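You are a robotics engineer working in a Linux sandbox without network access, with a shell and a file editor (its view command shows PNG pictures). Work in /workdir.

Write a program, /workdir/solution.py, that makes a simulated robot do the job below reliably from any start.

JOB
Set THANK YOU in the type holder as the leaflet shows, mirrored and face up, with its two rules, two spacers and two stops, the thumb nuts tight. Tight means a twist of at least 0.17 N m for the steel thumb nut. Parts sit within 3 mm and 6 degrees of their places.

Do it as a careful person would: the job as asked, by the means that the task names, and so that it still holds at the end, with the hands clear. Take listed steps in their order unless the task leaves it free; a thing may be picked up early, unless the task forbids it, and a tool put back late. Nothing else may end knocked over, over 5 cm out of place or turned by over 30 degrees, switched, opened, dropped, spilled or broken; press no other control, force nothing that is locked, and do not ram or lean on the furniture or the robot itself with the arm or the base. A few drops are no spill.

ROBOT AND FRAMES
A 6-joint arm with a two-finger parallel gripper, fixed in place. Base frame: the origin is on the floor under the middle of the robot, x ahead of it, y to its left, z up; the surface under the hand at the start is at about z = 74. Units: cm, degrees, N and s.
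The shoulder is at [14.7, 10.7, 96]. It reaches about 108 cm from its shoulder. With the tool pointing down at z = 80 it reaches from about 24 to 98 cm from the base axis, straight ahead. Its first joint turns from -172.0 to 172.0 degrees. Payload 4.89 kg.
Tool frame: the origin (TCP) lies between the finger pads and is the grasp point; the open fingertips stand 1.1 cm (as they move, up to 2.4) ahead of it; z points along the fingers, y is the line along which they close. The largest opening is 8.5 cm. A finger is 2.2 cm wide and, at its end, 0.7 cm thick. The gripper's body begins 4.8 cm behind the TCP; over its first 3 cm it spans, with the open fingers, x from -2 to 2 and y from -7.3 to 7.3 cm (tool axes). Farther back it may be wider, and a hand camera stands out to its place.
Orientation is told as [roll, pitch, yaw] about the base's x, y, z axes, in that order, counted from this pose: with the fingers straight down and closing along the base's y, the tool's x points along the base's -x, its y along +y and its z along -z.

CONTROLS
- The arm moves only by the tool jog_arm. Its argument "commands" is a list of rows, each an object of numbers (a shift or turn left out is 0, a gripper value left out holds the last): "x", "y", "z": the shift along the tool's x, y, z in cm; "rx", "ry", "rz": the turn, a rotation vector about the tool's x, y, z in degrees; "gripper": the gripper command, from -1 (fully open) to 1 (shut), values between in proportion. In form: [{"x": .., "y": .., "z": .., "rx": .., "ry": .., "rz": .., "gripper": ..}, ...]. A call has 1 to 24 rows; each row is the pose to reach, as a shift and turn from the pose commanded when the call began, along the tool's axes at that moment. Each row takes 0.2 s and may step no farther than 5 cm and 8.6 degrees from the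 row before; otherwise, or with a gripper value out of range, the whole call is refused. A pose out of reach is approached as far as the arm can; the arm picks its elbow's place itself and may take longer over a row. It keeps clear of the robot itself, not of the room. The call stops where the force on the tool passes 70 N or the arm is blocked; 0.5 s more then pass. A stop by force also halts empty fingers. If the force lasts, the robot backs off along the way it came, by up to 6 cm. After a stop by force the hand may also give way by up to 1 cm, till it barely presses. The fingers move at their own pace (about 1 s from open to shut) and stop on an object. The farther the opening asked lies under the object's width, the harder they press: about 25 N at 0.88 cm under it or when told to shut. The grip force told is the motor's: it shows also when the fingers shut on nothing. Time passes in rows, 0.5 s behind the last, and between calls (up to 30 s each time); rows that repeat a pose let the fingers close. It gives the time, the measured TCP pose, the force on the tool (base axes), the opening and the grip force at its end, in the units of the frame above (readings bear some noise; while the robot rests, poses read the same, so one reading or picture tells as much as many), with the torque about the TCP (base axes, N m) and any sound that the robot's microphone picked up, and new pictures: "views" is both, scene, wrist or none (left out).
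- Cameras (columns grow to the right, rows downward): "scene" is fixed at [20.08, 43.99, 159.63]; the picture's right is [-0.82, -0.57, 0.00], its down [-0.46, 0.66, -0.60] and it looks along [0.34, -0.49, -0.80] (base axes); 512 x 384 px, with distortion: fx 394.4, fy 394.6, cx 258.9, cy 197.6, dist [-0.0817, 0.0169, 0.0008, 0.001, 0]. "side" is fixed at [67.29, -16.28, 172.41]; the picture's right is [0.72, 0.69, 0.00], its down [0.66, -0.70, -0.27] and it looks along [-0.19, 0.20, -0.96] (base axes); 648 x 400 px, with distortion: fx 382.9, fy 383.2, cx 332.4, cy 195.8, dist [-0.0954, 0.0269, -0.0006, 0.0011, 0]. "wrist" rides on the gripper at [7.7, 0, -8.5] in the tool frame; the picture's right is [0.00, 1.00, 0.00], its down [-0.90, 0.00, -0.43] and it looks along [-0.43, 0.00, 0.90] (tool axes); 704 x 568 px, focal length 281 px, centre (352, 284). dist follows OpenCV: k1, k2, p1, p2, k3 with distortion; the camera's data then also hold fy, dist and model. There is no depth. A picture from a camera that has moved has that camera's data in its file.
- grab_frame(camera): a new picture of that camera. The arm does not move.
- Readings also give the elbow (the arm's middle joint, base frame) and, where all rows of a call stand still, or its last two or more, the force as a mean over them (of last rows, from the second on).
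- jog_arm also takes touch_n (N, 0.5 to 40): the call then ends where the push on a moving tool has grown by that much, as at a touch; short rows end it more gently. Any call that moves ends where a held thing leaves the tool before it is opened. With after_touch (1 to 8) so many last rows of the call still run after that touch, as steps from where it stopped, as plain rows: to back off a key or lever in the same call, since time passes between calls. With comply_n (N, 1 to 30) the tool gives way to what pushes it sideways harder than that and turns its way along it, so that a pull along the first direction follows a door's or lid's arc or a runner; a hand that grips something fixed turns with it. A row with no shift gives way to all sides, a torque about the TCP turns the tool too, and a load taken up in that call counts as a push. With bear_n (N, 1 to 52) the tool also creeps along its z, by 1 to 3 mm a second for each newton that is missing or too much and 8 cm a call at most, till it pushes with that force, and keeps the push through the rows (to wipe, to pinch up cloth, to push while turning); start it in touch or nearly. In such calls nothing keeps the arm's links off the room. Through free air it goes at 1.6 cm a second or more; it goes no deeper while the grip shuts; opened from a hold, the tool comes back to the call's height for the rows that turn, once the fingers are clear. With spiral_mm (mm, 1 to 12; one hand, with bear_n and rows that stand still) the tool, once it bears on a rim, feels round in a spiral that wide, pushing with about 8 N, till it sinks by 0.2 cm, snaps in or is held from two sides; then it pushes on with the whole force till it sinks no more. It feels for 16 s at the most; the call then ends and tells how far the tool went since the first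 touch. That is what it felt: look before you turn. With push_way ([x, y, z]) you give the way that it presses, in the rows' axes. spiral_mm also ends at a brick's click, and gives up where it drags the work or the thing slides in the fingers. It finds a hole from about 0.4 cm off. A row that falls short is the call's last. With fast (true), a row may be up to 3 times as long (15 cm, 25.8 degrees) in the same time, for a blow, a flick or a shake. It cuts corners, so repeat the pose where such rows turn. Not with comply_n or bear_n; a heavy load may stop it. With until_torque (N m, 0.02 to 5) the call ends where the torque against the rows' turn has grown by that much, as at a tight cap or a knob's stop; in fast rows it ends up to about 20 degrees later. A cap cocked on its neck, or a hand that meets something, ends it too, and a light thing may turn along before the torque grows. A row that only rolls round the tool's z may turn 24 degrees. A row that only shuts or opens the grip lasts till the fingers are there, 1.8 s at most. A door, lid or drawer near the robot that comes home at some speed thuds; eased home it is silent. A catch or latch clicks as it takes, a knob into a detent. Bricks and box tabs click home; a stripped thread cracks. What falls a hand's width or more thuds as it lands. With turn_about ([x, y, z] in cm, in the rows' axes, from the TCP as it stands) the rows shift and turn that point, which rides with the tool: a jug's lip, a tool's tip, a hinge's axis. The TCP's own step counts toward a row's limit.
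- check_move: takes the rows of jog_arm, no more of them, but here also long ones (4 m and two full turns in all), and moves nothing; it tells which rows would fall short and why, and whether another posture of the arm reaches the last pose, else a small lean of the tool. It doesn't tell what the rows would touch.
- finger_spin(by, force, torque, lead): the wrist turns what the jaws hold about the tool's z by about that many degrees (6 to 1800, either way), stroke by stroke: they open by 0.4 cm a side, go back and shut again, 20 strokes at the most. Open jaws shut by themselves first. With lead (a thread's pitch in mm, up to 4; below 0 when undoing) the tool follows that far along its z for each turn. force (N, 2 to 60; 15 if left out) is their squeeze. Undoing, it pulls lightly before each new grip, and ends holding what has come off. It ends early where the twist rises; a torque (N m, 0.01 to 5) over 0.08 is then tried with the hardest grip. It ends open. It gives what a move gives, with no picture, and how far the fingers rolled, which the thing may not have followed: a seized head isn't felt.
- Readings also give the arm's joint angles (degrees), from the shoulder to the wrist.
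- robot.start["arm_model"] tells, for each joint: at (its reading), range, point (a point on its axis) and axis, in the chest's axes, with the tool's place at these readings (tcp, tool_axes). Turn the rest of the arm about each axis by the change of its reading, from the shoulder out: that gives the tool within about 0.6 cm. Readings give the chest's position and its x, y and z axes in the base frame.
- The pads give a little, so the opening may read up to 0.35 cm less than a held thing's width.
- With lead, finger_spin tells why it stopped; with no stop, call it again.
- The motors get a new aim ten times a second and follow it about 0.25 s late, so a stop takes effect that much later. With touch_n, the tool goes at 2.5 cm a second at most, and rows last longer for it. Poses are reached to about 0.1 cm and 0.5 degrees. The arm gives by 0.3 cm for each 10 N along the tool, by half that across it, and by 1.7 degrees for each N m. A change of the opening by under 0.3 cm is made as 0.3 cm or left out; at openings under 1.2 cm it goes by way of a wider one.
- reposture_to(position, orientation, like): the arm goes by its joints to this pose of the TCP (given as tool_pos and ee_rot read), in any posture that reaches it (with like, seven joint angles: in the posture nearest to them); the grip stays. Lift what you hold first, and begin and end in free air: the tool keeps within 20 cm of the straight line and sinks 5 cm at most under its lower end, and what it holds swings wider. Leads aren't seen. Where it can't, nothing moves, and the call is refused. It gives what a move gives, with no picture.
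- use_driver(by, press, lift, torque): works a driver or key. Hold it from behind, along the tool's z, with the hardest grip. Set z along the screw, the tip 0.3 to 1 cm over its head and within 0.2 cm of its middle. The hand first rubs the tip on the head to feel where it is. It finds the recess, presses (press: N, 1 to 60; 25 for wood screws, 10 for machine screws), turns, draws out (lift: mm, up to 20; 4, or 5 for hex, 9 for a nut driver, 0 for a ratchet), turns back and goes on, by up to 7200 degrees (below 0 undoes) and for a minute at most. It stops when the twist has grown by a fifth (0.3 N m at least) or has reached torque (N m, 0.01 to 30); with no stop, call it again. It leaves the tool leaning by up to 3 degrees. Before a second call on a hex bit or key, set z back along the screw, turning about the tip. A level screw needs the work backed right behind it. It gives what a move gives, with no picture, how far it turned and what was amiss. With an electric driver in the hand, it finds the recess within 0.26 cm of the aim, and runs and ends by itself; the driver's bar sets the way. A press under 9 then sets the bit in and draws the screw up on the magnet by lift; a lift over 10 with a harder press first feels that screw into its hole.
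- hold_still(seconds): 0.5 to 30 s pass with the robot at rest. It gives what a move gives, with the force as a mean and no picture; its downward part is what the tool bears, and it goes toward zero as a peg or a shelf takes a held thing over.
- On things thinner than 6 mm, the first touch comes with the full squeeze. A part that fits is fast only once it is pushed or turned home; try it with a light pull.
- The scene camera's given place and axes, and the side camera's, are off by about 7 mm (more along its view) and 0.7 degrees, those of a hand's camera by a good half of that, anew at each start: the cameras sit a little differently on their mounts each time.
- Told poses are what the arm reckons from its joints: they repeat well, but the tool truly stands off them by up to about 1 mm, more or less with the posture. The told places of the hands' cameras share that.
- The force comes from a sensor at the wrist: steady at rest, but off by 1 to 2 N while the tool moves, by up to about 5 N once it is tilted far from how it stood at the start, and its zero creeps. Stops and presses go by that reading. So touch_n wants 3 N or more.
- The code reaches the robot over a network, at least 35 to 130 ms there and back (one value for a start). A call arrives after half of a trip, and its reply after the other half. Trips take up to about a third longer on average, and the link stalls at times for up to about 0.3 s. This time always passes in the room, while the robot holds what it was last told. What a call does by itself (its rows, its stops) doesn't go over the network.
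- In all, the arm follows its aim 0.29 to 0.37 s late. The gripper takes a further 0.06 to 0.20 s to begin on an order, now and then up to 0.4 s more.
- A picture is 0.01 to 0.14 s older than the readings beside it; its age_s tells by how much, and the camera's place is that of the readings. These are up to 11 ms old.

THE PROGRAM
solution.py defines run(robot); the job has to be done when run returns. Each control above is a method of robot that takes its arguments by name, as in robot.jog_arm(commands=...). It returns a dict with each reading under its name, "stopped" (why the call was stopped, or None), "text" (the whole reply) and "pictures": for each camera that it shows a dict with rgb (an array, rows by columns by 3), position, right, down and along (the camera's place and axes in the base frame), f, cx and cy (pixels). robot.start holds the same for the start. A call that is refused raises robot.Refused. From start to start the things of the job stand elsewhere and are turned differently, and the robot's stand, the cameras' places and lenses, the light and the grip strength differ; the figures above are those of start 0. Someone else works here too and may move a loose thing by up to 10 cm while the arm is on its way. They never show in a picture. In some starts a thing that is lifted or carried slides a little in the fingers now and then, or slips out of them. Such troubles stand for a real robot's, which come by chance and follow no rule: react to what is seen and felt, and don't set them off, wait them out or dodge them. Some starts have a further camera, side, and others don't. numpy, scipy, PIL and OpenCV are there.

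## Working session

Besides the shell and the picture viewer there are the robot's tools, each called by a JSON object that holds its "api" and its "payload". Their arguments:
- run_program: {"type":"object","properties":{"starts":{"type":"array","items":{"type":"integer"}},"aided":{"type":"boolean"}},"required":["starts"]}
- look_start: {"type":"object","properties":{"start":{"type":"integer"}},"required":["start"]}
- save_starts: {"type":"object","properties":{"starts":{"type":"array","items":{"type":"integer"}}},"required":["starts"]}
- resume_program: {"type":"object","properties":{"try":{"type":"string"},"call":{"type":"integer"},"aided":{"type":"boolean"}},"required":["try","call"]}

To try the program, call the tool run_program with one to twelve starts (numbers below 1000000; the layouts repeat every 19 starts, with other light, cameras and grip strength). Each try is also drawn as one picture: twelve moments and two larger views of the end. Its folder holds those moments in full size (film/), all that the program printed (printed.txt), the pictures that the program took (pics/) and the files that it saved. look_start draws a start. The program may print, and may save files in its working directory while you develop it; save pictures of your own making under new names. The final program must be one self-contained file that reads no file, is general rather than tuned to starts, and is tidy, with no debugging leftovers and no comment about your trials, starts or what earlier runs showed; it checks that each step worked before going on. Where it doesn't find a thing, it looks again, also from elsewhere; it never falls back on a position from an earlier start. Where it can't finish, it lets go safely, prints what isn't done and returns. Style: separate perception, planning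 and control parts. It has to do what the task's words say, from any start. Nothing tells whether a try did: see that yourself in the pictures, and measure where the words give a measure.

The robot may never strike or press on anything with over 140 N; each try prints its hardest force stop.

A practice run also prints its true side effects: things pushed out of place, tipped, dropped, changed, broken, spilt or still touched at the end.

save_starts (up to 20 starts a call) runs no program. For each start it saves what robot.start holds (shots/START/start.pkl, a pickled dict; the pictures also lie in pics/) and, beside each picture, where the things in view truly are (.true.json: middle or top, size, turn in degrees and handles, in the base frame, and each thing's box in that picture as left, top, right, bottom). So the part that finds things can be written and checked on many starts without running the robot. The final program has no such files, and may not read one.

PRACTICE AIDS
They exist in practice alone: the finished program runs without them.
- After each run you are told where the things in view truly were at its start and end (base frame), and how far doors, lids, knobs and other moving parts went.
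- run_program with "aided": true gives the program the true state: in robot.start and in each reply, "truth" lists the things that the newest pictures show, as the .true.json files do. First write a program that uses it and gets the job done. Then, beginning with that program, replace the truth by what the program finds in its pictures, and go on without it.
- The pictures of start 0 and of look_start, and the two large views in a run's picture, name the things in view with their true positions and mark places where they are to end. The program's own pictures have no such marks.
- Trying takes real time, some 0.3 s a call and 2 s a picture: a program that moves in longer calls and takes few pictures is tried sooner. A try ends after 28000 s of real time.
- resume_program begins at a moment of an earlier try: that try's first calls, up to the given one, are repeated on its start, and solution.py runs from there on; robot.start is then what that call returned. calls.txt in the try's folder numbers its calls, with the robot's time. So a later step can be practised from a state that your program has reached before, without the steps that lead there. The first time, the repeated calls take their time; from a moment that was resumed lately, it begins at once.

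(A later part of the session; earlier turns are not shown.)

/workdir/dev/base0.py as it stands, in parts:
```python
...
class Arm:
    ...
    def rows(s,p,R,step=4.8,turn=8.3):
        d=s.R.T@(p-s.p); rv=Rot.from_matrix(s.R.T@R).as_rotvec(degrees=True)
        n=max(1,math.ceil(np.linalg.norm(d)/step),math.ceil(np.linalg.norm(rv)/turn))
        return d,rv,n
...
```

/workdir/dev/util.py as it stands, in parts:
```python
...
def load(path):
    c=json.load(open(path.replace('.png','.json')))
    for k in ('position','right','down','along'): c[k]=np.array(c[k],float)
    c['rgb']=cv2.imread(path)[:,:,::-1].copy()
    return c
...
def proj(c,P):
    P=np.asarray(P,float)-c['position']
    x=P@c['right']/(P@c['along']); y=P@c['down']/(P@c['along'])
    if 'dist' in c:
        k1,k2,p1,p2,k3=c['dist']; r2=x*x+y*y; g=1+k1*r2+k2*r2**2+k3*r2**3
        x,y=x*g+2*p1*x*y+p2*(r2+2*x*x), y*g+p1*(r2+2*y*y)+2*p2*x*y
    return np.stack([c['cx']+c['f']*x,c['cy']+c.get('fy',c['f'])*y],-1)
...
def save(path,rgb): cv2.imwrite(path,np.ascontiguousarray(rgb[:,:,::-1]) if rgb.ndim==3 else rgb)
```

```bash
cd /workdir && head -40 runs/004_start0/printed.txt; grep -A1 -E "^[-0-9.]+ t:" runs/004_start0/printed.txt; python3 -c "
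import pickle,cv2,numpy as np
L=pickle.load(open('runs/004_start0/log.pkl','rb'))
a=[l['pic']['rgb'][:,:,::-1] for l in L[:11]]+[L[-2]['pic']['rgb'][:,:,::-1]]
a=[cv2.resize(x,None,fx=.7,fy=.7,interpolation=cv2.INTER_AREA) for x in a]
cv2.imwrite('pics/t.png',np.vstack([np.hstack(a[i*4:i*4+4]) for i in range(3)]))
"
```

```text
[66.7  1.5 89.5] [66.66, 1.42, 89.47] [-0.1, 0.0, 0.1] None
[66.7  1.5 81.5] [66.69, 1.42, 81.47] [-0.1, 0.0, 0.1] None
[65.03  5.53 83.5 ] [65.06, 5.47, 83.5] [-0.2, 0.0, 45.0] None
[61.   8.2 82.5] [60.96, 8.15, 82.51] [-0.2, 0.0, 89.8] None
[56.26  6.24 85.5 ] [56.21, 6.2, 85.53] [0.2, 0.2, 135.1] None
[53.42  2.84 84.5 ] [53.9, 3.54, 84.7] [0.1, 0.1, 163.3] None
[61.   9.2 90.5] [62.22, 9.0, 90.62] [0.1, 0.5, 83.6] None
[65.03 -2.53 83.5 ] [64.87, -3.13, 83.71] [-0.3, -0.2, -51.5] None
[61.  -5.2 82.5] [60.56, -5.38, 82.73] [-0.1, 0.0, -96.6] None
[55.87 -2.81 85.5 ] [55.73, -2.38, 85.7] [0.0, 0.1, -146.5] None
[60.7  1.5 85.5] [61.03, 1.36, 85.65] [-0.4, -0.1, -6.5] None
[ 64.7  -17.77  80.5 ] [62.75, -18.28, 80.78] [0.1, -0.4, -66.4] None
[64.7  -7.03 80.5 ] [64.03, -7.63, 80.7] [-0.2, 0.2, 53.5] None
[ 74.6  -20.37  80.5 ] [72.34, -21.97, 80.75] [-0.2, 0.0, -66.7] None
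[74.6  -9.63 80.5 ] [73.55, -11.32, 80.73] [-0.1, 0.1, 53.5] None
[ 53.8  -24.57  80.5 ] [51.13, -23.79, 80.79] [-0.1, -0.3, -66.4] None
[ 53.8  -13.83  80.5 ] [52.43, -13.11, 80.74] [-0.3, 0.1, 53.4] None
[ 52.   -34.47  80.5 ] [48.27, -33.4, 80.84] [-0.2, 0.0, -66.4] None
[ 52.   -23.73  80.5 ] [49.48, -22.79, 80.82] [-0.2, 0.1, 53.3] None
[46.6  -5.37 80.5 ] [46.22, -3.89, 80.74] [-0.3, -0.2, -66.6] None
[46.6   5.37 80.5 ] [47.43, 6.77, 80.69] [-0.2, 0.5, 53.2] None
[48.3  23.43 80.5 ] [51.2, 24.52, 80.62] [-0.3, -0.3, -66.6] None
[48.3  34.17 80.5 ] [52.41, 35.17, 80.56] [-0.1, 0.2, 53.5] None
[57.1  10.63 80.5 ] [58.45, 10.83, 80.61] [-0.3, -0.3, -66.6] None
[57.1  21.37 80.5 ] [59.7, 21.48, 80.59] [-0.2, 0.3, 53.5] None
[60.1  25.63 80.5 ] [63.16, 25.4, 80.59] [-0.3, -0.1, -66.4] None
[60.1  36.37 80.5 ] [64.39, 36.0, 80.57] [0.0, 0.3, 53.5] None
[73.8  23.73 80.5 ] [76.52, 21.94, 80.55] [-0.3, -0.3, -66.7] None
[73.8  34.47 80.5 ] [77.77, 32.6, 80.53] [-0.1, 0.3, 53.2] None
[70.1   9.63 80.5 ] [71.29, 8.33, 80.61] [-0.3, 0.0, -66.4] None
[70.1  20.37 80.5 ] [72.54, 19.01, 80.61] [0.0, 0.4, 53.2] None
-0.5 6.44 0.1
0 4.25 0.0
0.2 3.44 0.0
0.4 2.52 0.1
0.7 1.31 0.1
1 0.0 19.1
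-1 8.51 0.0
1 t: 136.9
tool_pos: [46.85, 15.49, 76.39]
1 t: 136.9
tool_pos: [46.85, 15.49, 76.39]
--
0.4 t: 144.6
tool_pos: [44.95, 14.01, 76.4]
--
0 t: 152.3
tool_pos: [44.99, 14.04, 76.21]
--
-0.5 t: 160.4
tool_pos: [45.02, 13.96, 75.8]
--
-1 t: 169.2
tool_pos: [44.95, 14.01, 75.12]
```

View /workdir/pics/t.png

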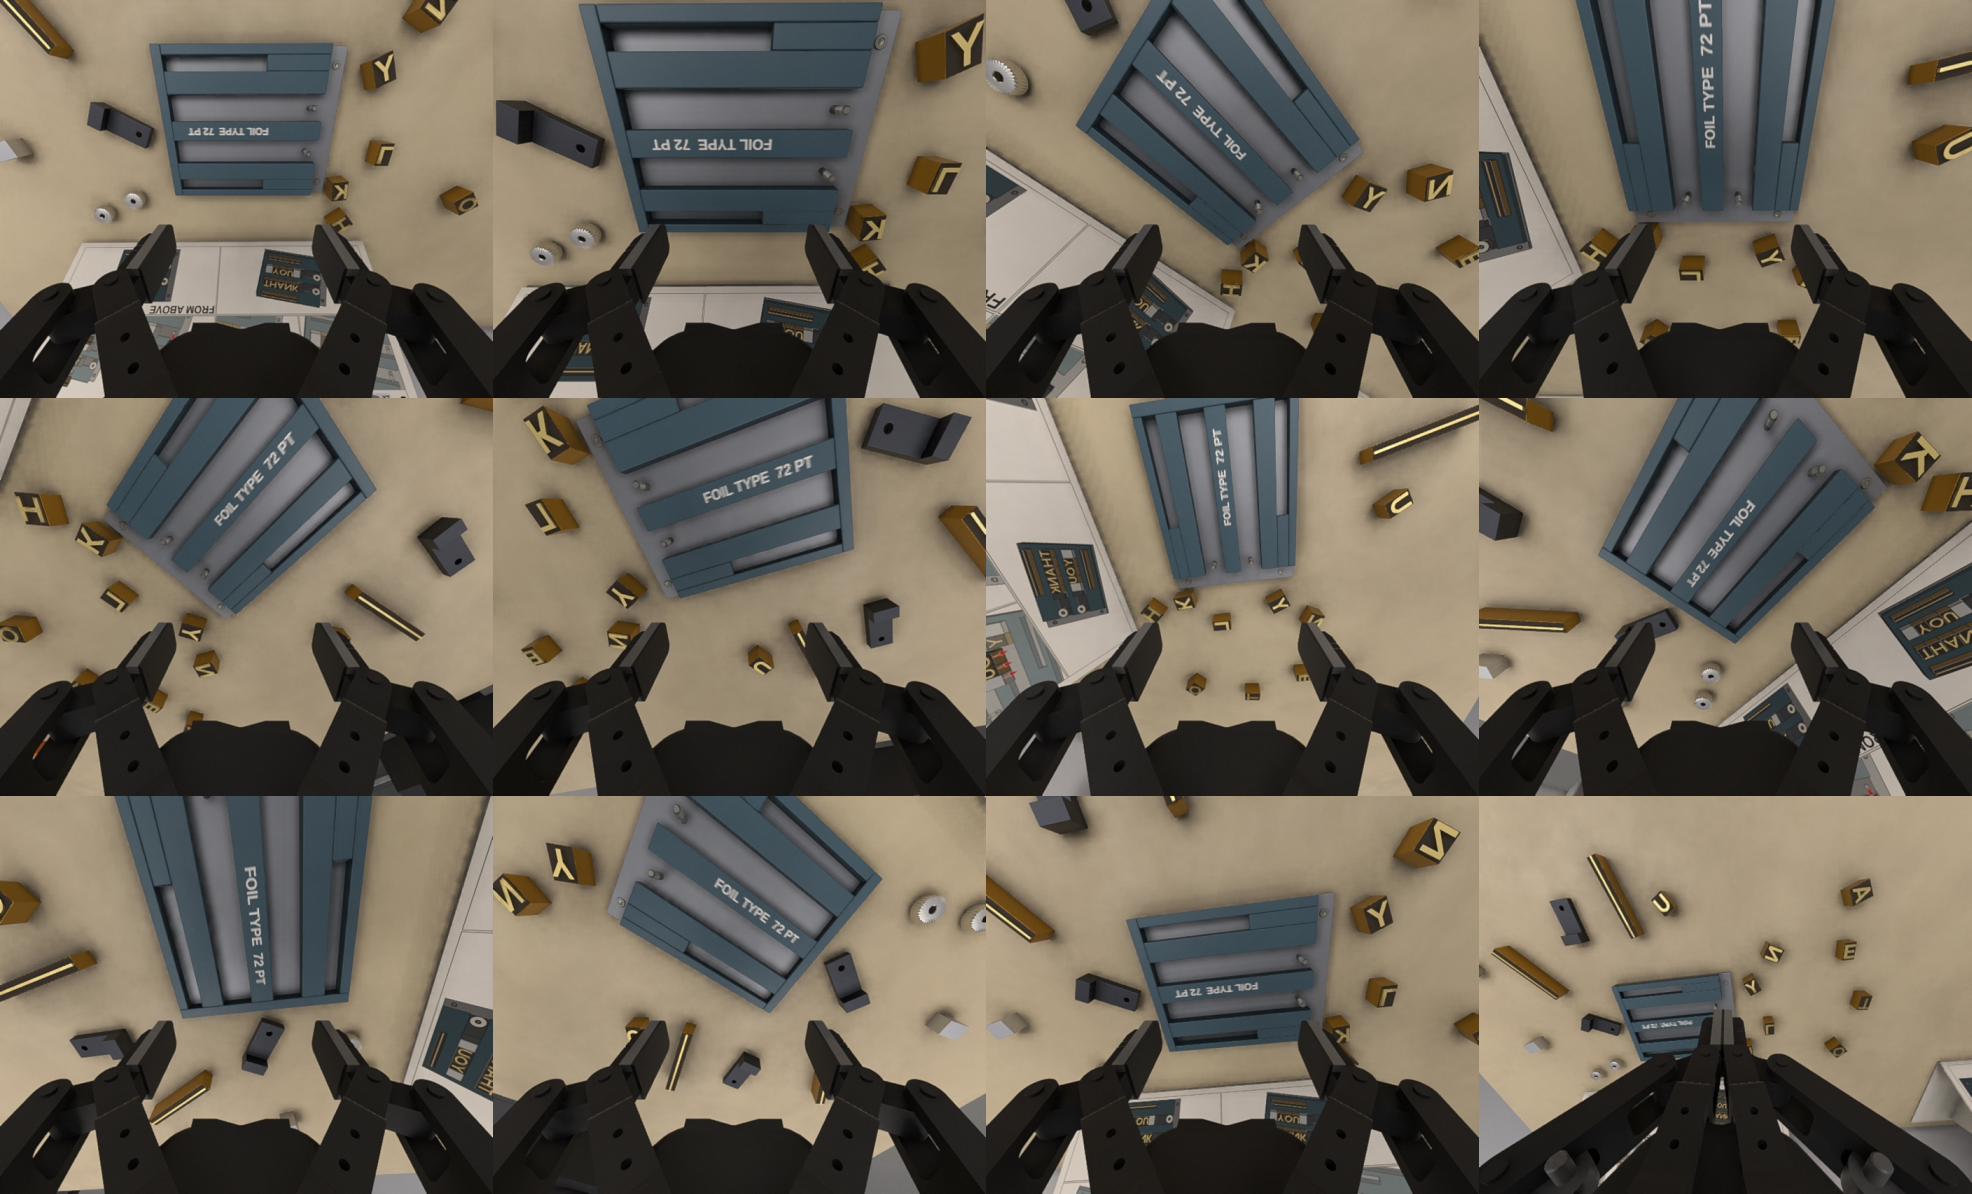

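```bash
cd /workdir && cat >> dev/util.py <<'EOF'
def ortho(c,origin,ex,ey,xr,yr,res):
    xs=np.arange(xr[0],xr[1],res); ys=np.arange(yr[1],yr[0],-res)
    X,Y=np.meshgrid(xs,ys)
    P=np.asarray(origin,float)+X[...,None]*np.asarray(ex,float)+Y[...,None]*np.asarray(ey,float)
    uv=proj(c,P).astype(np.float32)
    return cv2.remap(c['rgb'],uv[...,0],uv[...,1],cv2.INTER_CUBIC)
def grid(im,xr,yr,res,step=1):
    im=im.copy()
    for x in np.arange(np.ceil(xr[0]),xr[1],step):
        u=int(round((x-xr[0])/res)); cv2.line(im,(u,0),(u,10),(255,0,0)); cv2.putText(im,'%g'%x,(u-6,22),0,.35,(255,0,0))
    for y in np.arange(np.ceil(yr[0]),yr[1],step):
        v=int(round((yr[1]-y)/res)); cv2.line(im,(0,v),(10,v),(255,0,0)); cv2.putText(im,'%g'%y,(12,v+4),0,.35,(255,0,0))
    return im
def tile(ims,n):
    h=max(i.shape[0] for i in ims); w=max(i.shape[1] for i in ims)
    ims=[np.pad(i if i.ndim==3 else np.dstack([i]*3),((0,h-i.shape[0]),(0,w-i.shape[1]),(0,0))) for i in ims]
    while len(ims)%n: ims.append(np.zeros_like(ims[0]))
    return np.vstack([np.hstack(ims[i:i+n]) for i in range(0,len(ims),n)])
EOF
python3 -c "
import sys; sys.path.insert(0,'dev')
from util import *
L=pickle.load(open('runs/004_start0/log.pkl','rb'))
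xr=(-12,11);yr=(-9,9)
save('pics/t.png',tile([grid(ortho(L[i]['pic'],[61,1.5,75.5],[0,-1,0],[1,0,0],xr,yr,.025),xr,yr,.025) for i in (1,4,3,8)],2))
for l in L[:11]:
    from scipy.spatial.transform import Rotation as Rot
    R=Rot.from_euler('xyz',l['rot'],degrees=True).as_matrix()@np.diag([-1.,1,-1]); p=l['pic']
    print(np.round(R.T@(p['position']-l['pos']),3),np.round(R.T@p['right'],4),np.round(R.T@p['along'],4),p['age_s'])
"
```

```text
[ 7.64  -0.031 -8.46 ] [ 9.e-04  1.e+00 -6.e-04] [-4.311e-01  9.000e-04  9.023e-01] 0.03
[ 7.64  -0.041 -8.45 ] [ 1.1e-03  1.0e+00 -5.0e-04] [-4.314e-01  9.000e-04  9.022e-01] 0.022
[ 7.658 -0.051 -8.46 ] [1.8e-03 1.0e+00 2.0e-04] [-4.309e-01  6.000e-04  9.023e-01] 0.037
[ 7.62  -0.056 -8.45 ] [0.002  1.     0.0013] [-4.298e-01 -2.000e-04  9.029e-01] 0.046
[ 7.645 -0.077 -8.454] [1.4000e-03 1.0001e+00 1.0000e-04] [-4.296e-01  6.000e-04  9.030e-01] 0.037
[ 7.656 -0.023 -8.457] [7.e-04 1.e+00 8.e-04] [-4.290e-01 -4.000e-04  9.034e-01] 0.029
[ 7.635 -0.038 -8.474] [1.6000e-03 1.0001e+00 7.0000e-04] [-0.4313  0.      0.9022] 0.034
[ 7.648 -0.058 -8.457] [ 1.e-03  1.e+00 -9.e-04] [-0.43    0.0012  0.9028] 0.024
[ 7.65  -0.024 -8.46 ] [ 1.1e-03  1.0e+00 -6.0e-04] [-0.4307  0.0011  0.9024] 0.029
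[ 7.628 -0.034 -8.437] [ 9.e-04  1.e+00 -4.e-04] [-4.301e-01  7.000e-04  9.028e-01] 0.031
[ 7.646 -0.046 -8.483] [ 4.e-04  1.e+00 -6.e-04] [-4.311e-01  6.000e-04  9.023e-01] 0.034
```

View /workdir/pics/t.png

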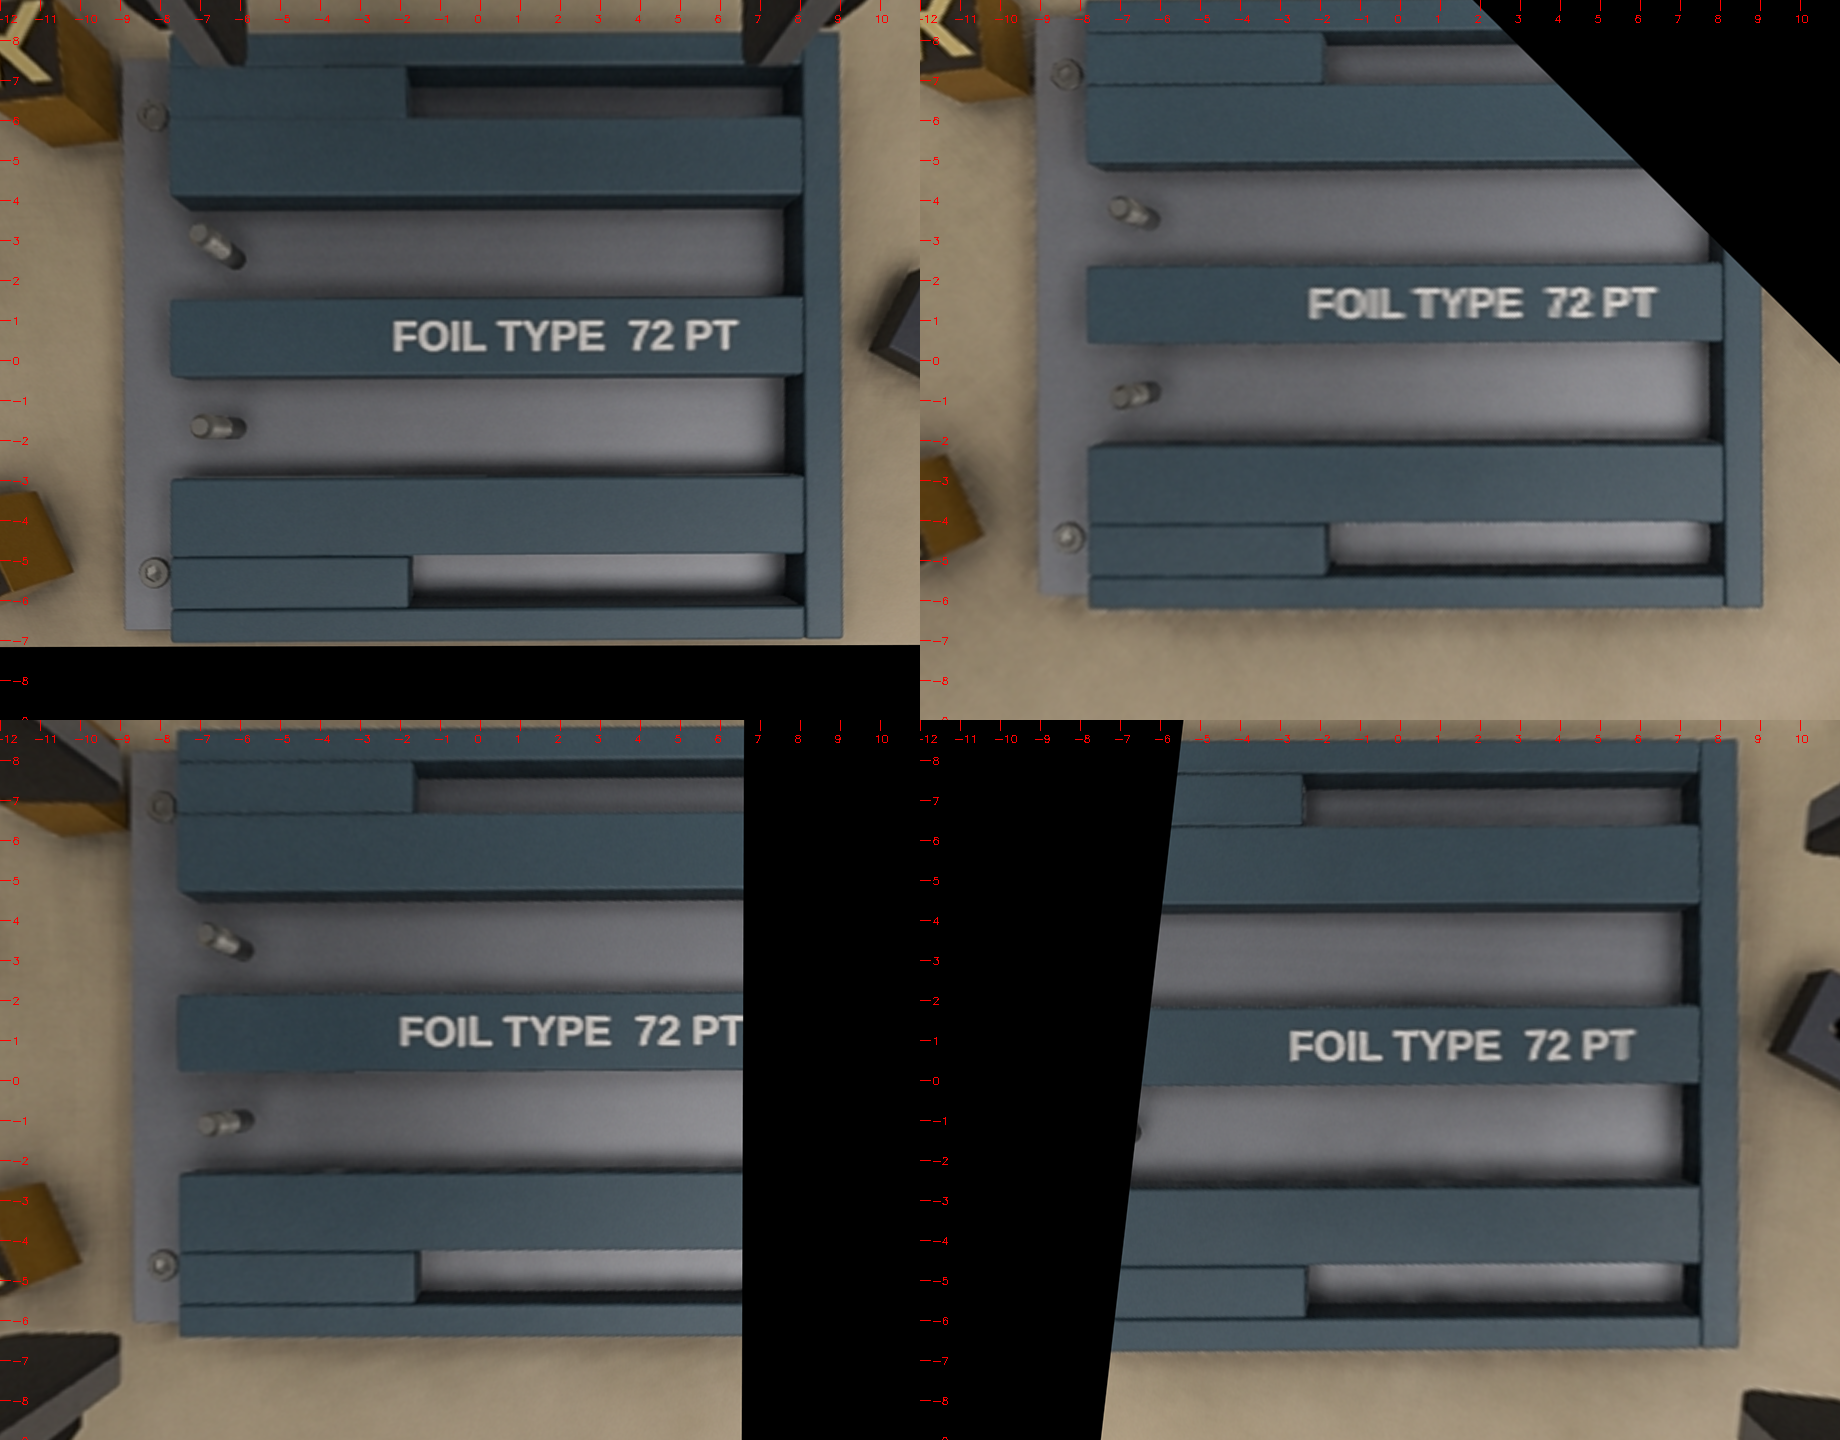

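```bash
cd /workdir && python3 -c "
import sys; sys.path.insert(0,'dev')
from util import *
L=pickle.load(open('runs/004_start0/log.pkl','rb'))
def crop(i,P,r=60,s=3):
    c=L[i]['pic']; u,v=proj(c,P).astype(int)
    im=np.pad(c['rgb'],((200,200),(200,200),(0,0)))[v+200-r:v+200+r,u+200-r:u+200+r]
    return cv2.resize(im,(360,360),interpolation=cv2.INTER_CUBIC)
A=[crop(11,[61.6,-12.4,75],75),crop(12,[61.6,-12.4,75],75),crop(13,[70.8,-13.3,75],40),crop(14,[73,-18.1,75],40),crop(15,[50.7,-19.2,75],130),
crop(17,[48.9,-29.1,75],45),crop(18,[48.9,-29.1,75],45),crop(19,[43.5,3.8,75.5],45),crop(21,[45.2,28.8,75.5],45),crop(24,[51.6,17.8,75.5],45),
crop(23,[56.4,14.6,75.5],45),crop(26,[61.2,32,75.5],45),crop(27,[70.7,29.1,75.5],45),crop(29,[69,12.9,75.5],45),crop(30,[73.8,14.1,75.5],45)]
save('pics/t.png',tile(A,5))
save('pics/t2.png',tile([cv2.resize(load(f'shots/{i}/pics/000_wrist.png')['rgb'][:400],None,fx=.62,fy=.62,interpolation=cv2.INTER_AREA) for i in range(1,17)],4))
"
```

```text
(no output)
```

View /workdir/pics/t.png

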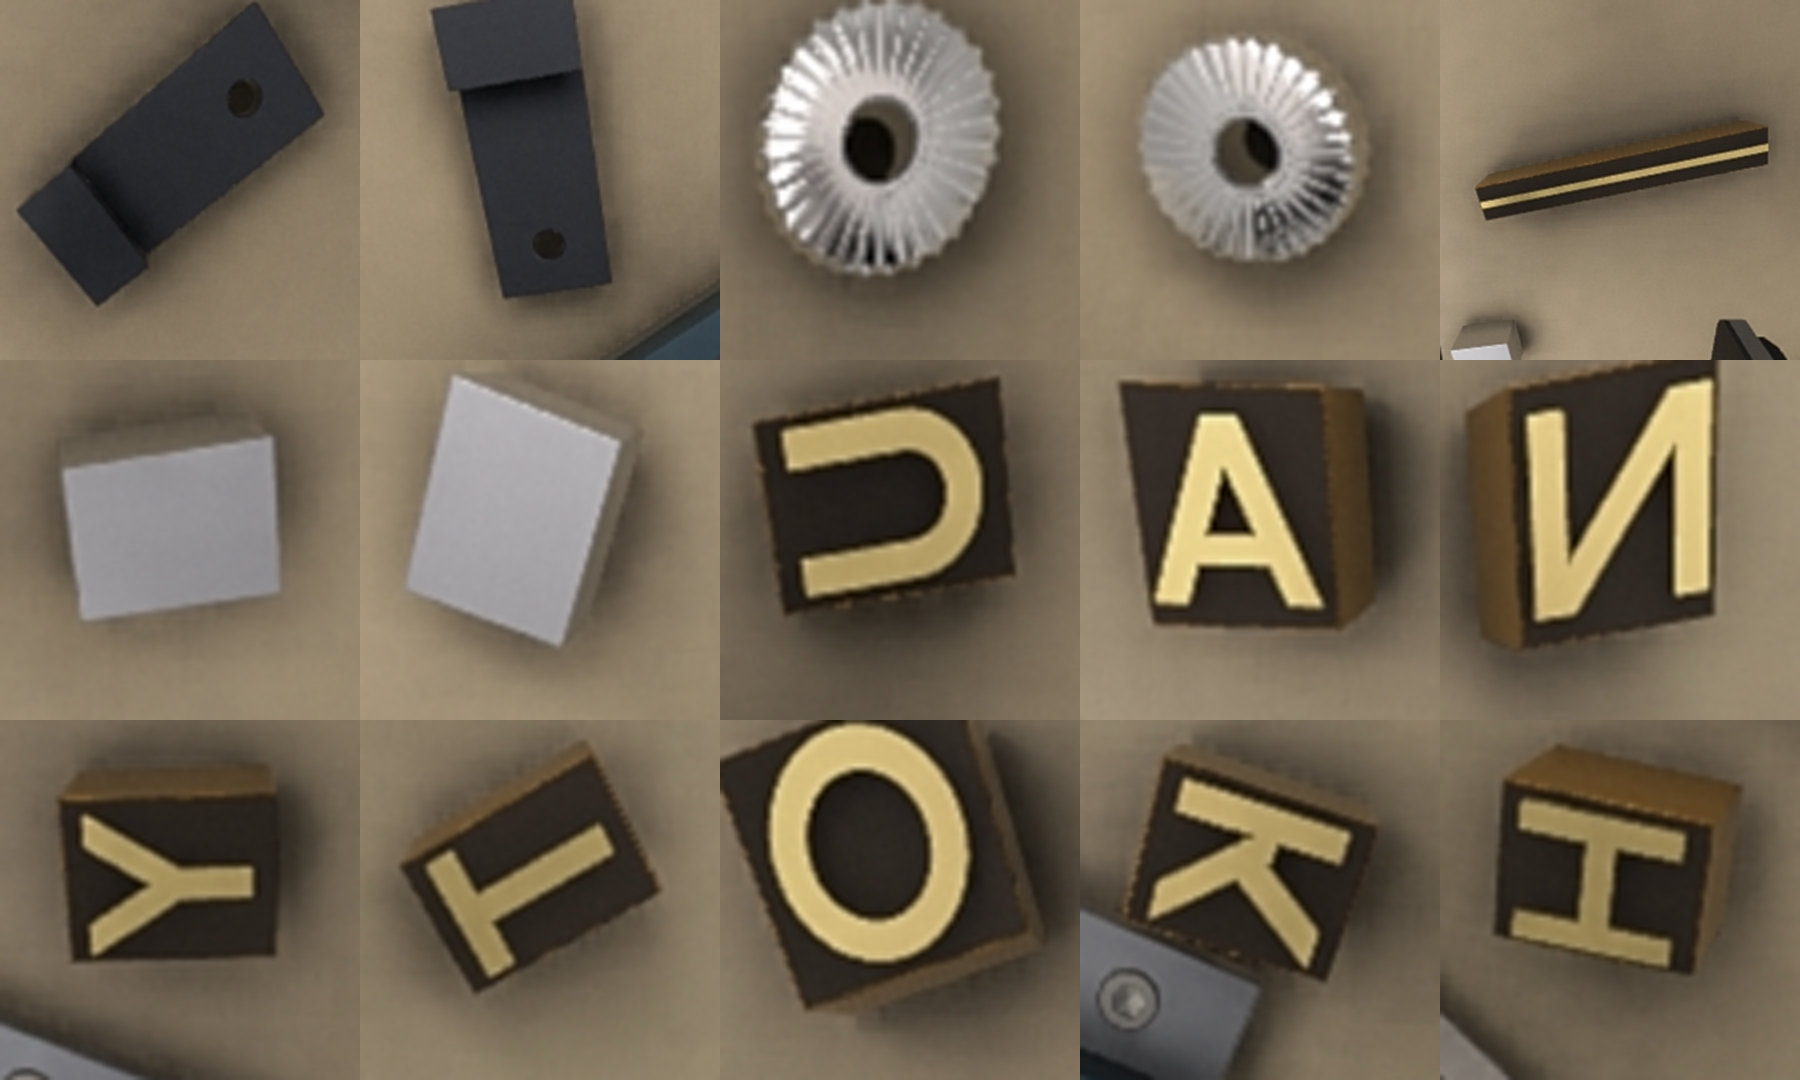

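View /workdir/pics/t2.png

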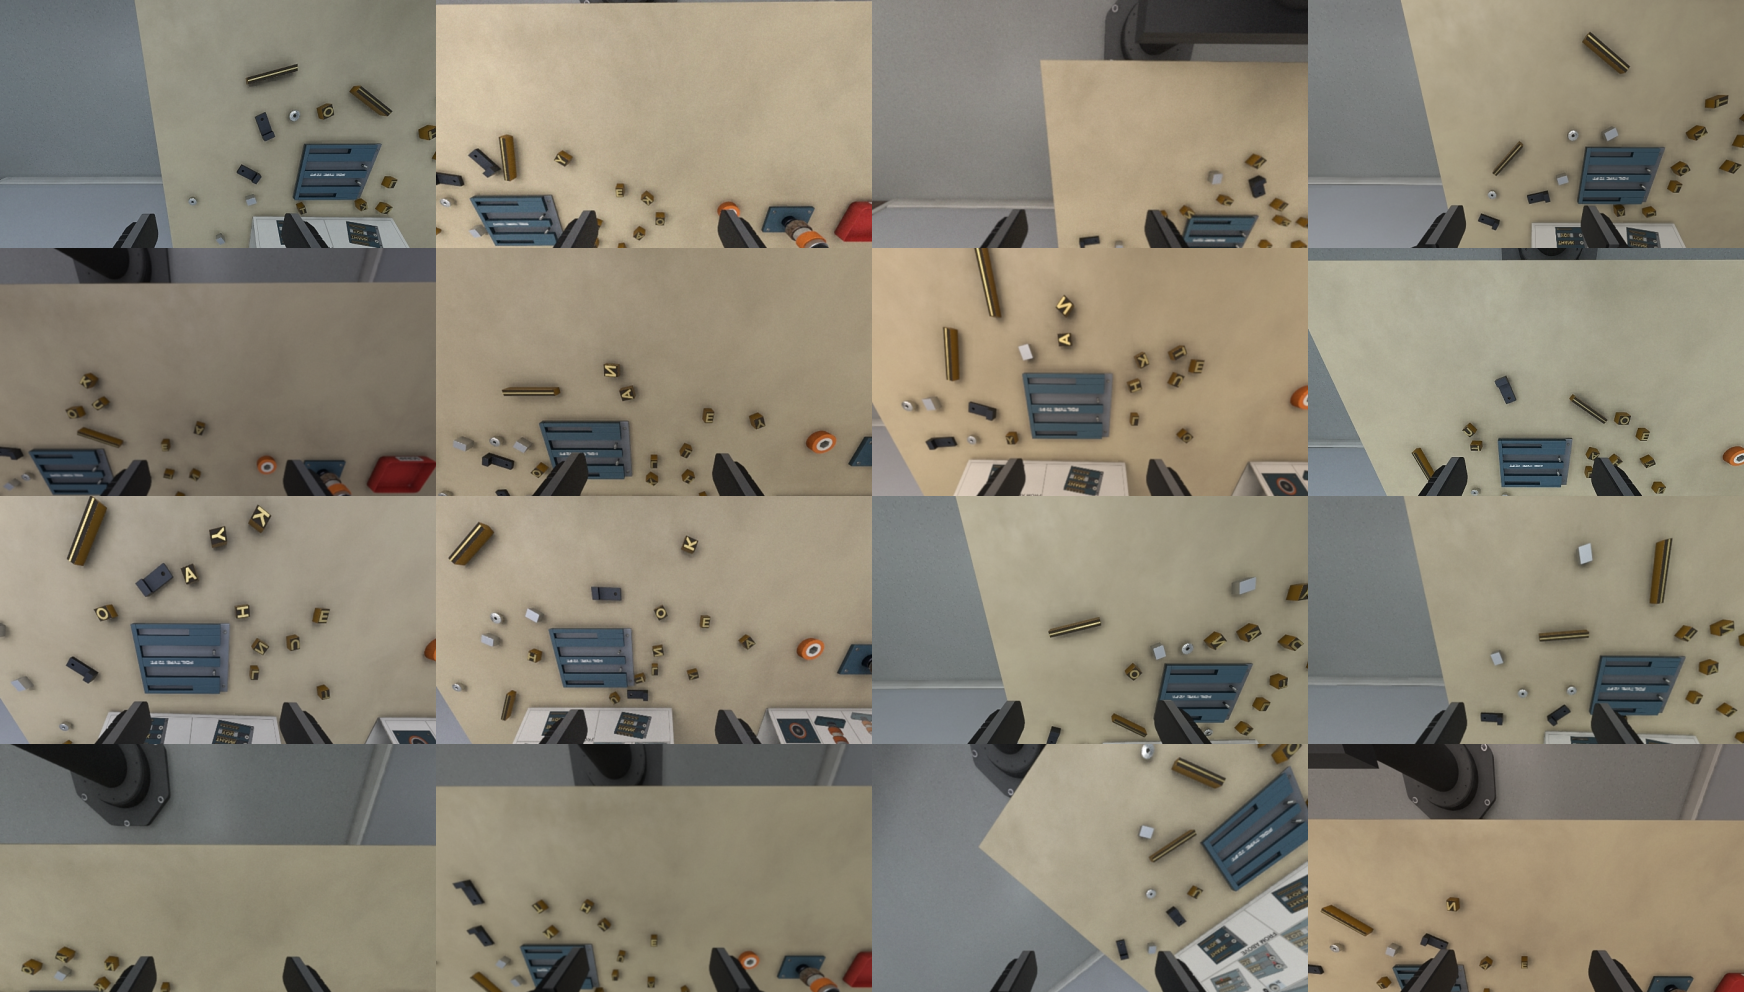

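```bash
cd /workdir && cat > dev/fit0.py <<'EOF'
import sys; sys.path.insert(0,'/workdir/dev')
from util import *
from scipy.spatial.transform import Rotation as Rot
from scipy.optimize import least_squares
def Rz(a): a=np.radians(a); return np.array([[np.cos(a),-np.sin(a),0],[np.sin(a),np.cos(a),0],[0,0,1]])
class V:
    def __init__(s,c):
        s.c=c; A=np.c_[c['right'],c['down'],c['along']]; u,_,vt=np.linalg.svd(A); s.A=u@vt; s.p=np.array(c['position'],float)
        s.img=np.sqrt(c['rgb'].astype(np.float32)+4)
        s.img=cv2.GaussianBlur(s.img,(0,0),0.6)
        m=np.zeros(c['rgb'].shape[:2],np.uint8)
        cv2.fillPoly(m,[np.array([(0,420),(130,385),(215,310),(265,310),(265,450),(440,450),(440,310),(490,310),(575,385),(704,420),(704,568),(0,568)])],1); s.mask=m
    def cam(s,he,dv=None):
        p=s.p+s.A@he[:3]; A=s.A@Rot.from_rotvec(he[3:],degrees=True).as_matrix()
        if dv is not None: p=p+dv[:3]; A=Rot.from_rotvec(dv[3:],degrees=True).as_matrix()@A
        return p,A
    def proj(s,P,he,dv=None):
        p,A=s.cam(he,dv); q=(P-p)@A
        return np.stack([s.c['cx']+s.c['f']*q[...,0]/q[...,2],s.c['cy']+s.c['f']*q[...,1]/q[...,2]],-1)
    def corrected(s,he,dv=None):
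        p,A=s.cam(he,dv); return dict(s.c,position=p,right=A[:,0],down=A[:,1],along=A[:,2])
def hidden(P,eye,boxes):
    d=eye-P; h=np.zeros(len(P),bool)
    for b in boxes:
        lo=np.array(b[::2])+.01;hi=np.array(b[1::2])-.01
        t0=(lo-P)/d;t1=(hi-P)/d
        a=np.minimum(t0,t1).max(1);e=np.maximum(t0,t1).min(1)
        h|=(a<e)&(e>0)
    return h
def search(v,uv,n,R,sig):
    s=np.arange(-R-1.5,R+1.51,.5); t=np.c_[-n[:,1],n[:,0]]
    prof=0
    for k in (-1.5,0,1.5):
        q=(uv[:,None]+s[None,:,None]*n[:,None]+k*t[:,None]).astype(np.float32)
        prof=prof+cv2.remap(v.img,q[...,0],q[...,1],cv2.INTER_CUBIC)/3
    g=np.linalg.norm(prof[:,2:]-prof[:,:-2],axis=2); s=s[1:-1]
    pk=(g[:,1:-1]>=g[:,:-2])&(g[:,1:-1]>g[:,2:])
    sc=g[:,1:-1]*pk*np.exp(-.5*(s[1:-1]/sig)**2)
    i=sc.argmax(1)+1; r=np.arange(len(uv))
    a,b,c=g[r,i-1],g[r,i],g[r,i+1]
    off=s[i]+.25*(a-c)/np.minimum(a-2*b+c,-1e-6)
    return off,np.where(sc.max(1)>0,b,0)
EOF
cat > dev/fit_holder.py <<'EOF'
from fit0 import *
L=pickle.load(open('runs/004_start0/log.pkl','rb'))
VS=[V(l['pic']) for l in L[:11]]
names='e Lr Ls Lb m c s0 s1 Yo ht hb'.split()
g0=np.array([.95,15.8,9.9,17.5,.98,3.55,5.5,6.8,7.6,1.5,.4])
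def model(g):
    e,Lr,Ls,Lb,m,c,s0,s1,Yo,ht,hb=g
    B=[(-Lb,e,-Yo,Yo,0,hb),(0,e,-Yo,Yo,0,ht),(-Lr,e,-m,m,0,ht)]
    E=[((e,-Yo,ht),(e,Yo,ht),'e'),((-Lb,-Yo,hb),(-Lb,Yo,hb),'Lb'),((-Lr,-m,ht),(-Lr,m,ht),'Lr')]
    for s in (1,-1):
        for x0,x1,a,b in ((-Lr,e,c,s0),(-Lr,e,s1,Yo),(-Lr,-Ls,c,Yo)): B.append((x0,x1,min(s*a,s*b),max(s*a,s*b),0,ht))
        E+=[((-Lr,s*m,ht),(0,s*m,ht),'m'),((-Lr,s*c,ht),(0,s*c,ht),'c'),((-Ls,s*s0,ht),(0,s*s0,ht),'s0'),((-Ls,s*s1,ht),(0,s*s1,ht),'s1'),((-Lr,s*Yo,ht),(e,s*Yo,ht),'Yo'),
            ((-Lr,s*c,ht),(-Lr,s*Yo,ht),'Lr'),((-Ls,s*s0,ht),(-Ls,s*s1,ht),'Ls'),((0,s*m,ht),(0,s*c,ht),'0'),((0,s*s0,ht),(0,s*s1,ht),'0'),
            ((-Lr,s*m,hb),(0,s*m,hb),'mb'),((-Lr,s*c,hb),(0,s*c,hb),'cb'),((0,s*m,hb),(0,s*c,hb),'0b'),((-Ls,s*s0,hb),(0,s*s0,hb),'s0b'),((-Ls,s*s1,hb),(0,s*s1,hb),'s1b'),((-Lr,s*Yo,0),(e,s*Yo,0),'Yob')]
    E.append(((e,-Yo,0),(e,Yo,0),'eb'))
    return B,E
_,E0=model(g0)
idx=[];fr=[]
for i,(a,b,_) in enumerate(E0):
    l=np.linalg.norm(np.subtract(a,b)); n=max(3,int(l/.3)); f=np.linspace(.2/l,1-.2/l,n); idx+=[i]*n; fr+=list(f)
idx=np.array(idx);fr=np.array(fr)[:,None]
def pts(g):
    B,E=model(g); a=np.array([e[0] for e in E])[idx];b=np.array([e[1] for e in E])[idx]
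    return a+(b-a)*fr,(b-a)/np.linalg.norm(b-a,axis=1)[:,None],B
def unpack(x): return x[:6],x[6:9],x[9:9+len(g0)],x[9+len(g0):].reshape(-1,6)
x=np.r_[np.zeros(6),61.9,-6.3,-90,g0,np.zeros(6*len(VS))]
# seed from corners read off the rectified views: inner corner of the middle rail at the end wall, and text start
seed=[(1,[(-7.7,1.55),(-7.7,-.4),(8.05,1.6)]),(4,[(-7.8,2.35),(-7.8,.45),(8.05,2.4)]),(3,[(-7.55,2.15),(-7.55,.25),None]),(8,[None,None,(7.5,1.85)])]
M=np.array([(-15.8,.98,1.5),(-15.8,-.98,1.5),(0,.98,1.5)])
def f0(y):
    r=[y[:3]/.4*.5,y[3:6]/.4*.5]
    for i,ps in seed:
        for p,m in zip(ps,M):
            if p: r.append(proj(VS[i].c,[61+p[1],1.5-p[0],75.5])-VS[i].proj(Rz(y[8])@m+[y[6],y[7],74],y[:6]))
    return np.concatenate(r)
x[:9]=least_squares(f0,x[:9]).x; print(x[:9])
for R,sig in [(5,3),(4,2),(3,2),(2.5,1.5),(2,1.5),(2,1.5)]:
    he,ps,g,dv=unpack(x); P,T,B=pts(g); Rm=Rz(ps[2]); o=np.array([ps[0],ps[1],74]); obs=[]
    for v,d in zip(VS,dv):
        eye=(v.cam(he,d)[0]-o)@Rm
        uv=v.proj(P@Rm.T+o,he,d); t=v.proj((P+.01*T)@Rm.T+o,he,d)-uv; t/=np.linalg.norm(t,axis=1)[:,None]; n=np.c_[-t[:,1],t[:,0]]
        ok=~hidden(P,eye,B)&(uv>6).all(1)&(uv<[698,562]).all(1)
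        ok[ok]&=v.mask[uv[ok,1].astype(int),uv[ok,0].astype(int)]==0
        # skip samples with a parallel model edge close by
        k=np.flatnonzero(ok); D=uv[k][None]-uv[k][:,None]
        near=(np.abs((D*n[k][:,None]).sum(2))<3.5)&(np.abs((D*t[k][:,None]).sum(2))<5)&(idx[k][:,None]!=idx[k][None])
        k=k[~near.any(1)]
        off,st=search(v,uv[k],n[k],R,sig); good=st>.5
        k=k[good]; obs.append((k,uv[k]+off[good,None]*n[k],n[k]))
    def res(x,split=False):
        he,ps,g,dv=unpack(x); P,_,_=pts(g); W=P@Rz(ps[2]).T+[ps[0],ps[1],74]
        r=[((v.proj(W[k],he,d)-q)*n).sum(1) for v,d,(k,q,n) in zip(VS,dv,obs)]
        if split: return r
        r=np.concatenate(r); r=r/np.sqrt(np.sqrt(1+(r/.4)**2))
        return np.r_[r,he[:3]/.4,he[3:]/.4,(dv/[.03,.03,.03,.04,.04,.04]).ravel()*2]
    x=least_squares(res,x,max_nfev=8).x
    he,ps,g,dv=unpack(x); r=res(x,True)
    print(np.round(he,3),np.round(ps,3),dict(zip(names,np.round(g,3).tolist())),np.median(np.abs(np.concatenate(r))))
print(np.round(dv,3))
al=np.concatenate(r); kk=np.concatenate([o[0] for o in obs])
for i,e in enumerate(E0): print(e[2],(idx[kk]==i).sum(),np.round(np.median(al[idx[kk]==i]),2) if (idx[kk]==i).any() else '',end='; ')
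pickle.dump((he,ps,g,dv),open('dev/cal0.pkl','wb'))
EOF
time python3 dev/fit_holder.py
```

```text
[ 2.12080172e-01  3.33691304e-01  1.68749658e-01 -5.35631300e-02
 -4.81133941e-02  9.74097231e-03  6.20102210e+01 -6.38575788e+00
 -8.98994692e+01]
[ 0.27   0.297  0.146 -0.154 -0.287  0.138] [ 62.03   -6.596 -89.958] {'e': 0.958, 'Lr': 16.238, 'Ls': 10.186, 'Lb': 17.994, 'm': 0.988, 'c': 3.628, 's0': 5.583, 's1': 6.961, 'Yo': 7.793, 'ht': 1.155, 'hb': 0.174} 0.1579604949201494
[ 0.275  0.298  0.154 -0.143 -0.306  0.148] [ 62.03   -6.603 -89.971] {'e': 0.959, 'Lr': 16.251, 'Ls': 10.196, 'Lb': 18.01, 'm': 0.986, 'c': 3.63, 's0': 5.588, 's1': 6.967, 'Yo': 7.8, 'ht': 1.133, 'hb': 0.152} 0.14918079757858727
[ 0.277  0.299  0.155 -0.139 -0.309  0.147] [ 62.03   -6.605 -89.972] {'e': 0.959, 'Lr': 16.255, 'Ls': 10.198, 'Lb': 18.014, 'm': 0.981, 'c': 3.631, 's0': 5.589, 's1': 6.969, 'Yo': 7.801, 'ht': 1.129, 'hb': 0.148} 0.15134531411561813
[ 0.276  0.301  0.156 -0.132 -0.307  0.148] [ 62.029  -6.607 -89.972] {'e': 0.96, 'Lr': 16.258, 'Ls': 10.201, 'Lb': 18.018, 'm': 0.973, 'c': 3.633, 's0': 5.59, 's1': 6.97, 'Yo': 7.803, 'ht': 1.124, 'hb': 0.143} 0.15067920640292604
[ 0.276  0.3    0.162 -0.127 -0.306  0.144] [ 62.03   -6.611 -89.972] {'e': 0.96, 'Lr': 16.266, 'Ls': 10.207, 'Lb': 18.027, 'm': 0.959, 'c': 3.635, 's0': 5.593, 's1': 6.974, 'Yo': 7.807, 'ht': 1.109, 'hb': 0.127} 0.14808738098536425
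[ 0.269  0.297  0.159 -0.137 -0.285  0.142] [ 62.03   -6.612 -89.968] {'e': 0.96, 'Lr': 16.269, 'Ls': 10.208, 'Lb': 18.032, 'm': 0.947, 'c': 3.636, 's0': 5.594, 's1': 6.976, 'Yo': 7.808, 'ht': 1.107, 'hb': 0.122} 0.14595850945488564
[[ 0.007 -0.     0.003  0.001 -0.003  0.001]
 [-0.007 -0.003 -0.005 -0.003  0.005 -0.002]
 [-0.002  0.     0.     0.     0.007  0.   ]
 [-0.005 -0.002  0.002  0.001  0.007  0.003]
 [ 0.003 -0.001  0.007 -0.002  0.001 -0.   ]
 [-0.     0.007  0.003  0.005  0.003 -0.001]
 [-0.007 -0.001 -0.001  0.     0.008 -0.002]
 [ 0.009  0.002  0.    -0.001 -0.003  0.006]
 [-0.007  0.002 -0.01   0.001  0.01   0.004]
 [ 0.003  0.002  0.007  0.005  0.005 -0.007]
 [ 0.006 -0.005 -0.007 -0.002  0.003 -0.002]]
e 365 0.01; Lb 298 -0.04; Lr 43 -0.01; m 470 -0.21; c 414 0.01; s0 195 -0.29; s1 281 -0.13; Yo 444 0.07; Lr 40 0.19; Ls 25 0.09; 0 56 -0.06; 0 18 -0.07; mb 0 ; cb 429 0.0; 0b 53 0.0; s0b 0 ; s1b 294 0.18; Yob 0 ; m 148 -0.89; c 70 0.62; s0 308 -0.03; s1 283 -0.13; Yo 437 0.1; Lr 102 0.04; Ls 32 -0.02; 0 64 0.02; 0 21 0.02; mb 51 -0.14; cb 18 0.82; 0b 66 -0.07; s0b 0 ; s1b 244 0.3; Yob 0 ; eb 0 ; 
real	0m9.669s
user	0m15.699s
sys	0m0.333s
```

```bash
cd /workdir && cat > dev/prof.py <<'EOF'
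from fit0 import *
L=pickle.load(open('runs/004_start0/log.pkl','rb'))
he,ps,g,dv=pickle.load(open('dev/cal0.pkl','rb'))
Rm=Rz(ps[2]); rows=[]
for i in range(11):
    c=V(L[i]['pic']).corrected(he,dv[i]); o=np.array([ps[0],ps[1],74+g[9]])
    im=ortho(c,o,Rm[:,1],Rm[:,0],(-8.5,8.5),(-11.8,-11),.01).astype(float).mean(0)
    im2=ortho(c,o,Rm[:,1],Rm[:,0],(-8.5,8.5),(-9.8,-9),.01).astype(float).mean(0)
    eye=(c['position']-o)@Rm
    r=np.clip(np.vstack([np.repeat(im[None],25,0),np.repeat(im2[None],35,0)])*1.8,0,255).astype(np.uint8)
    cv2.circle(r,(int((eye[1]+8.5)*100),30),4,(255,0,0),-1); rows.append(r)
im=np.vstack(rows)
for y in (1,3.6,5.6,7.0,7.8):
    for s in (1,-1):
        u=int(round((s*y+8.5)*100)); im[::3,u]=(255,255,0)
save('pics/t.png',im)
EOF
python3 dev/prof.py
```

```text
(no output)
```

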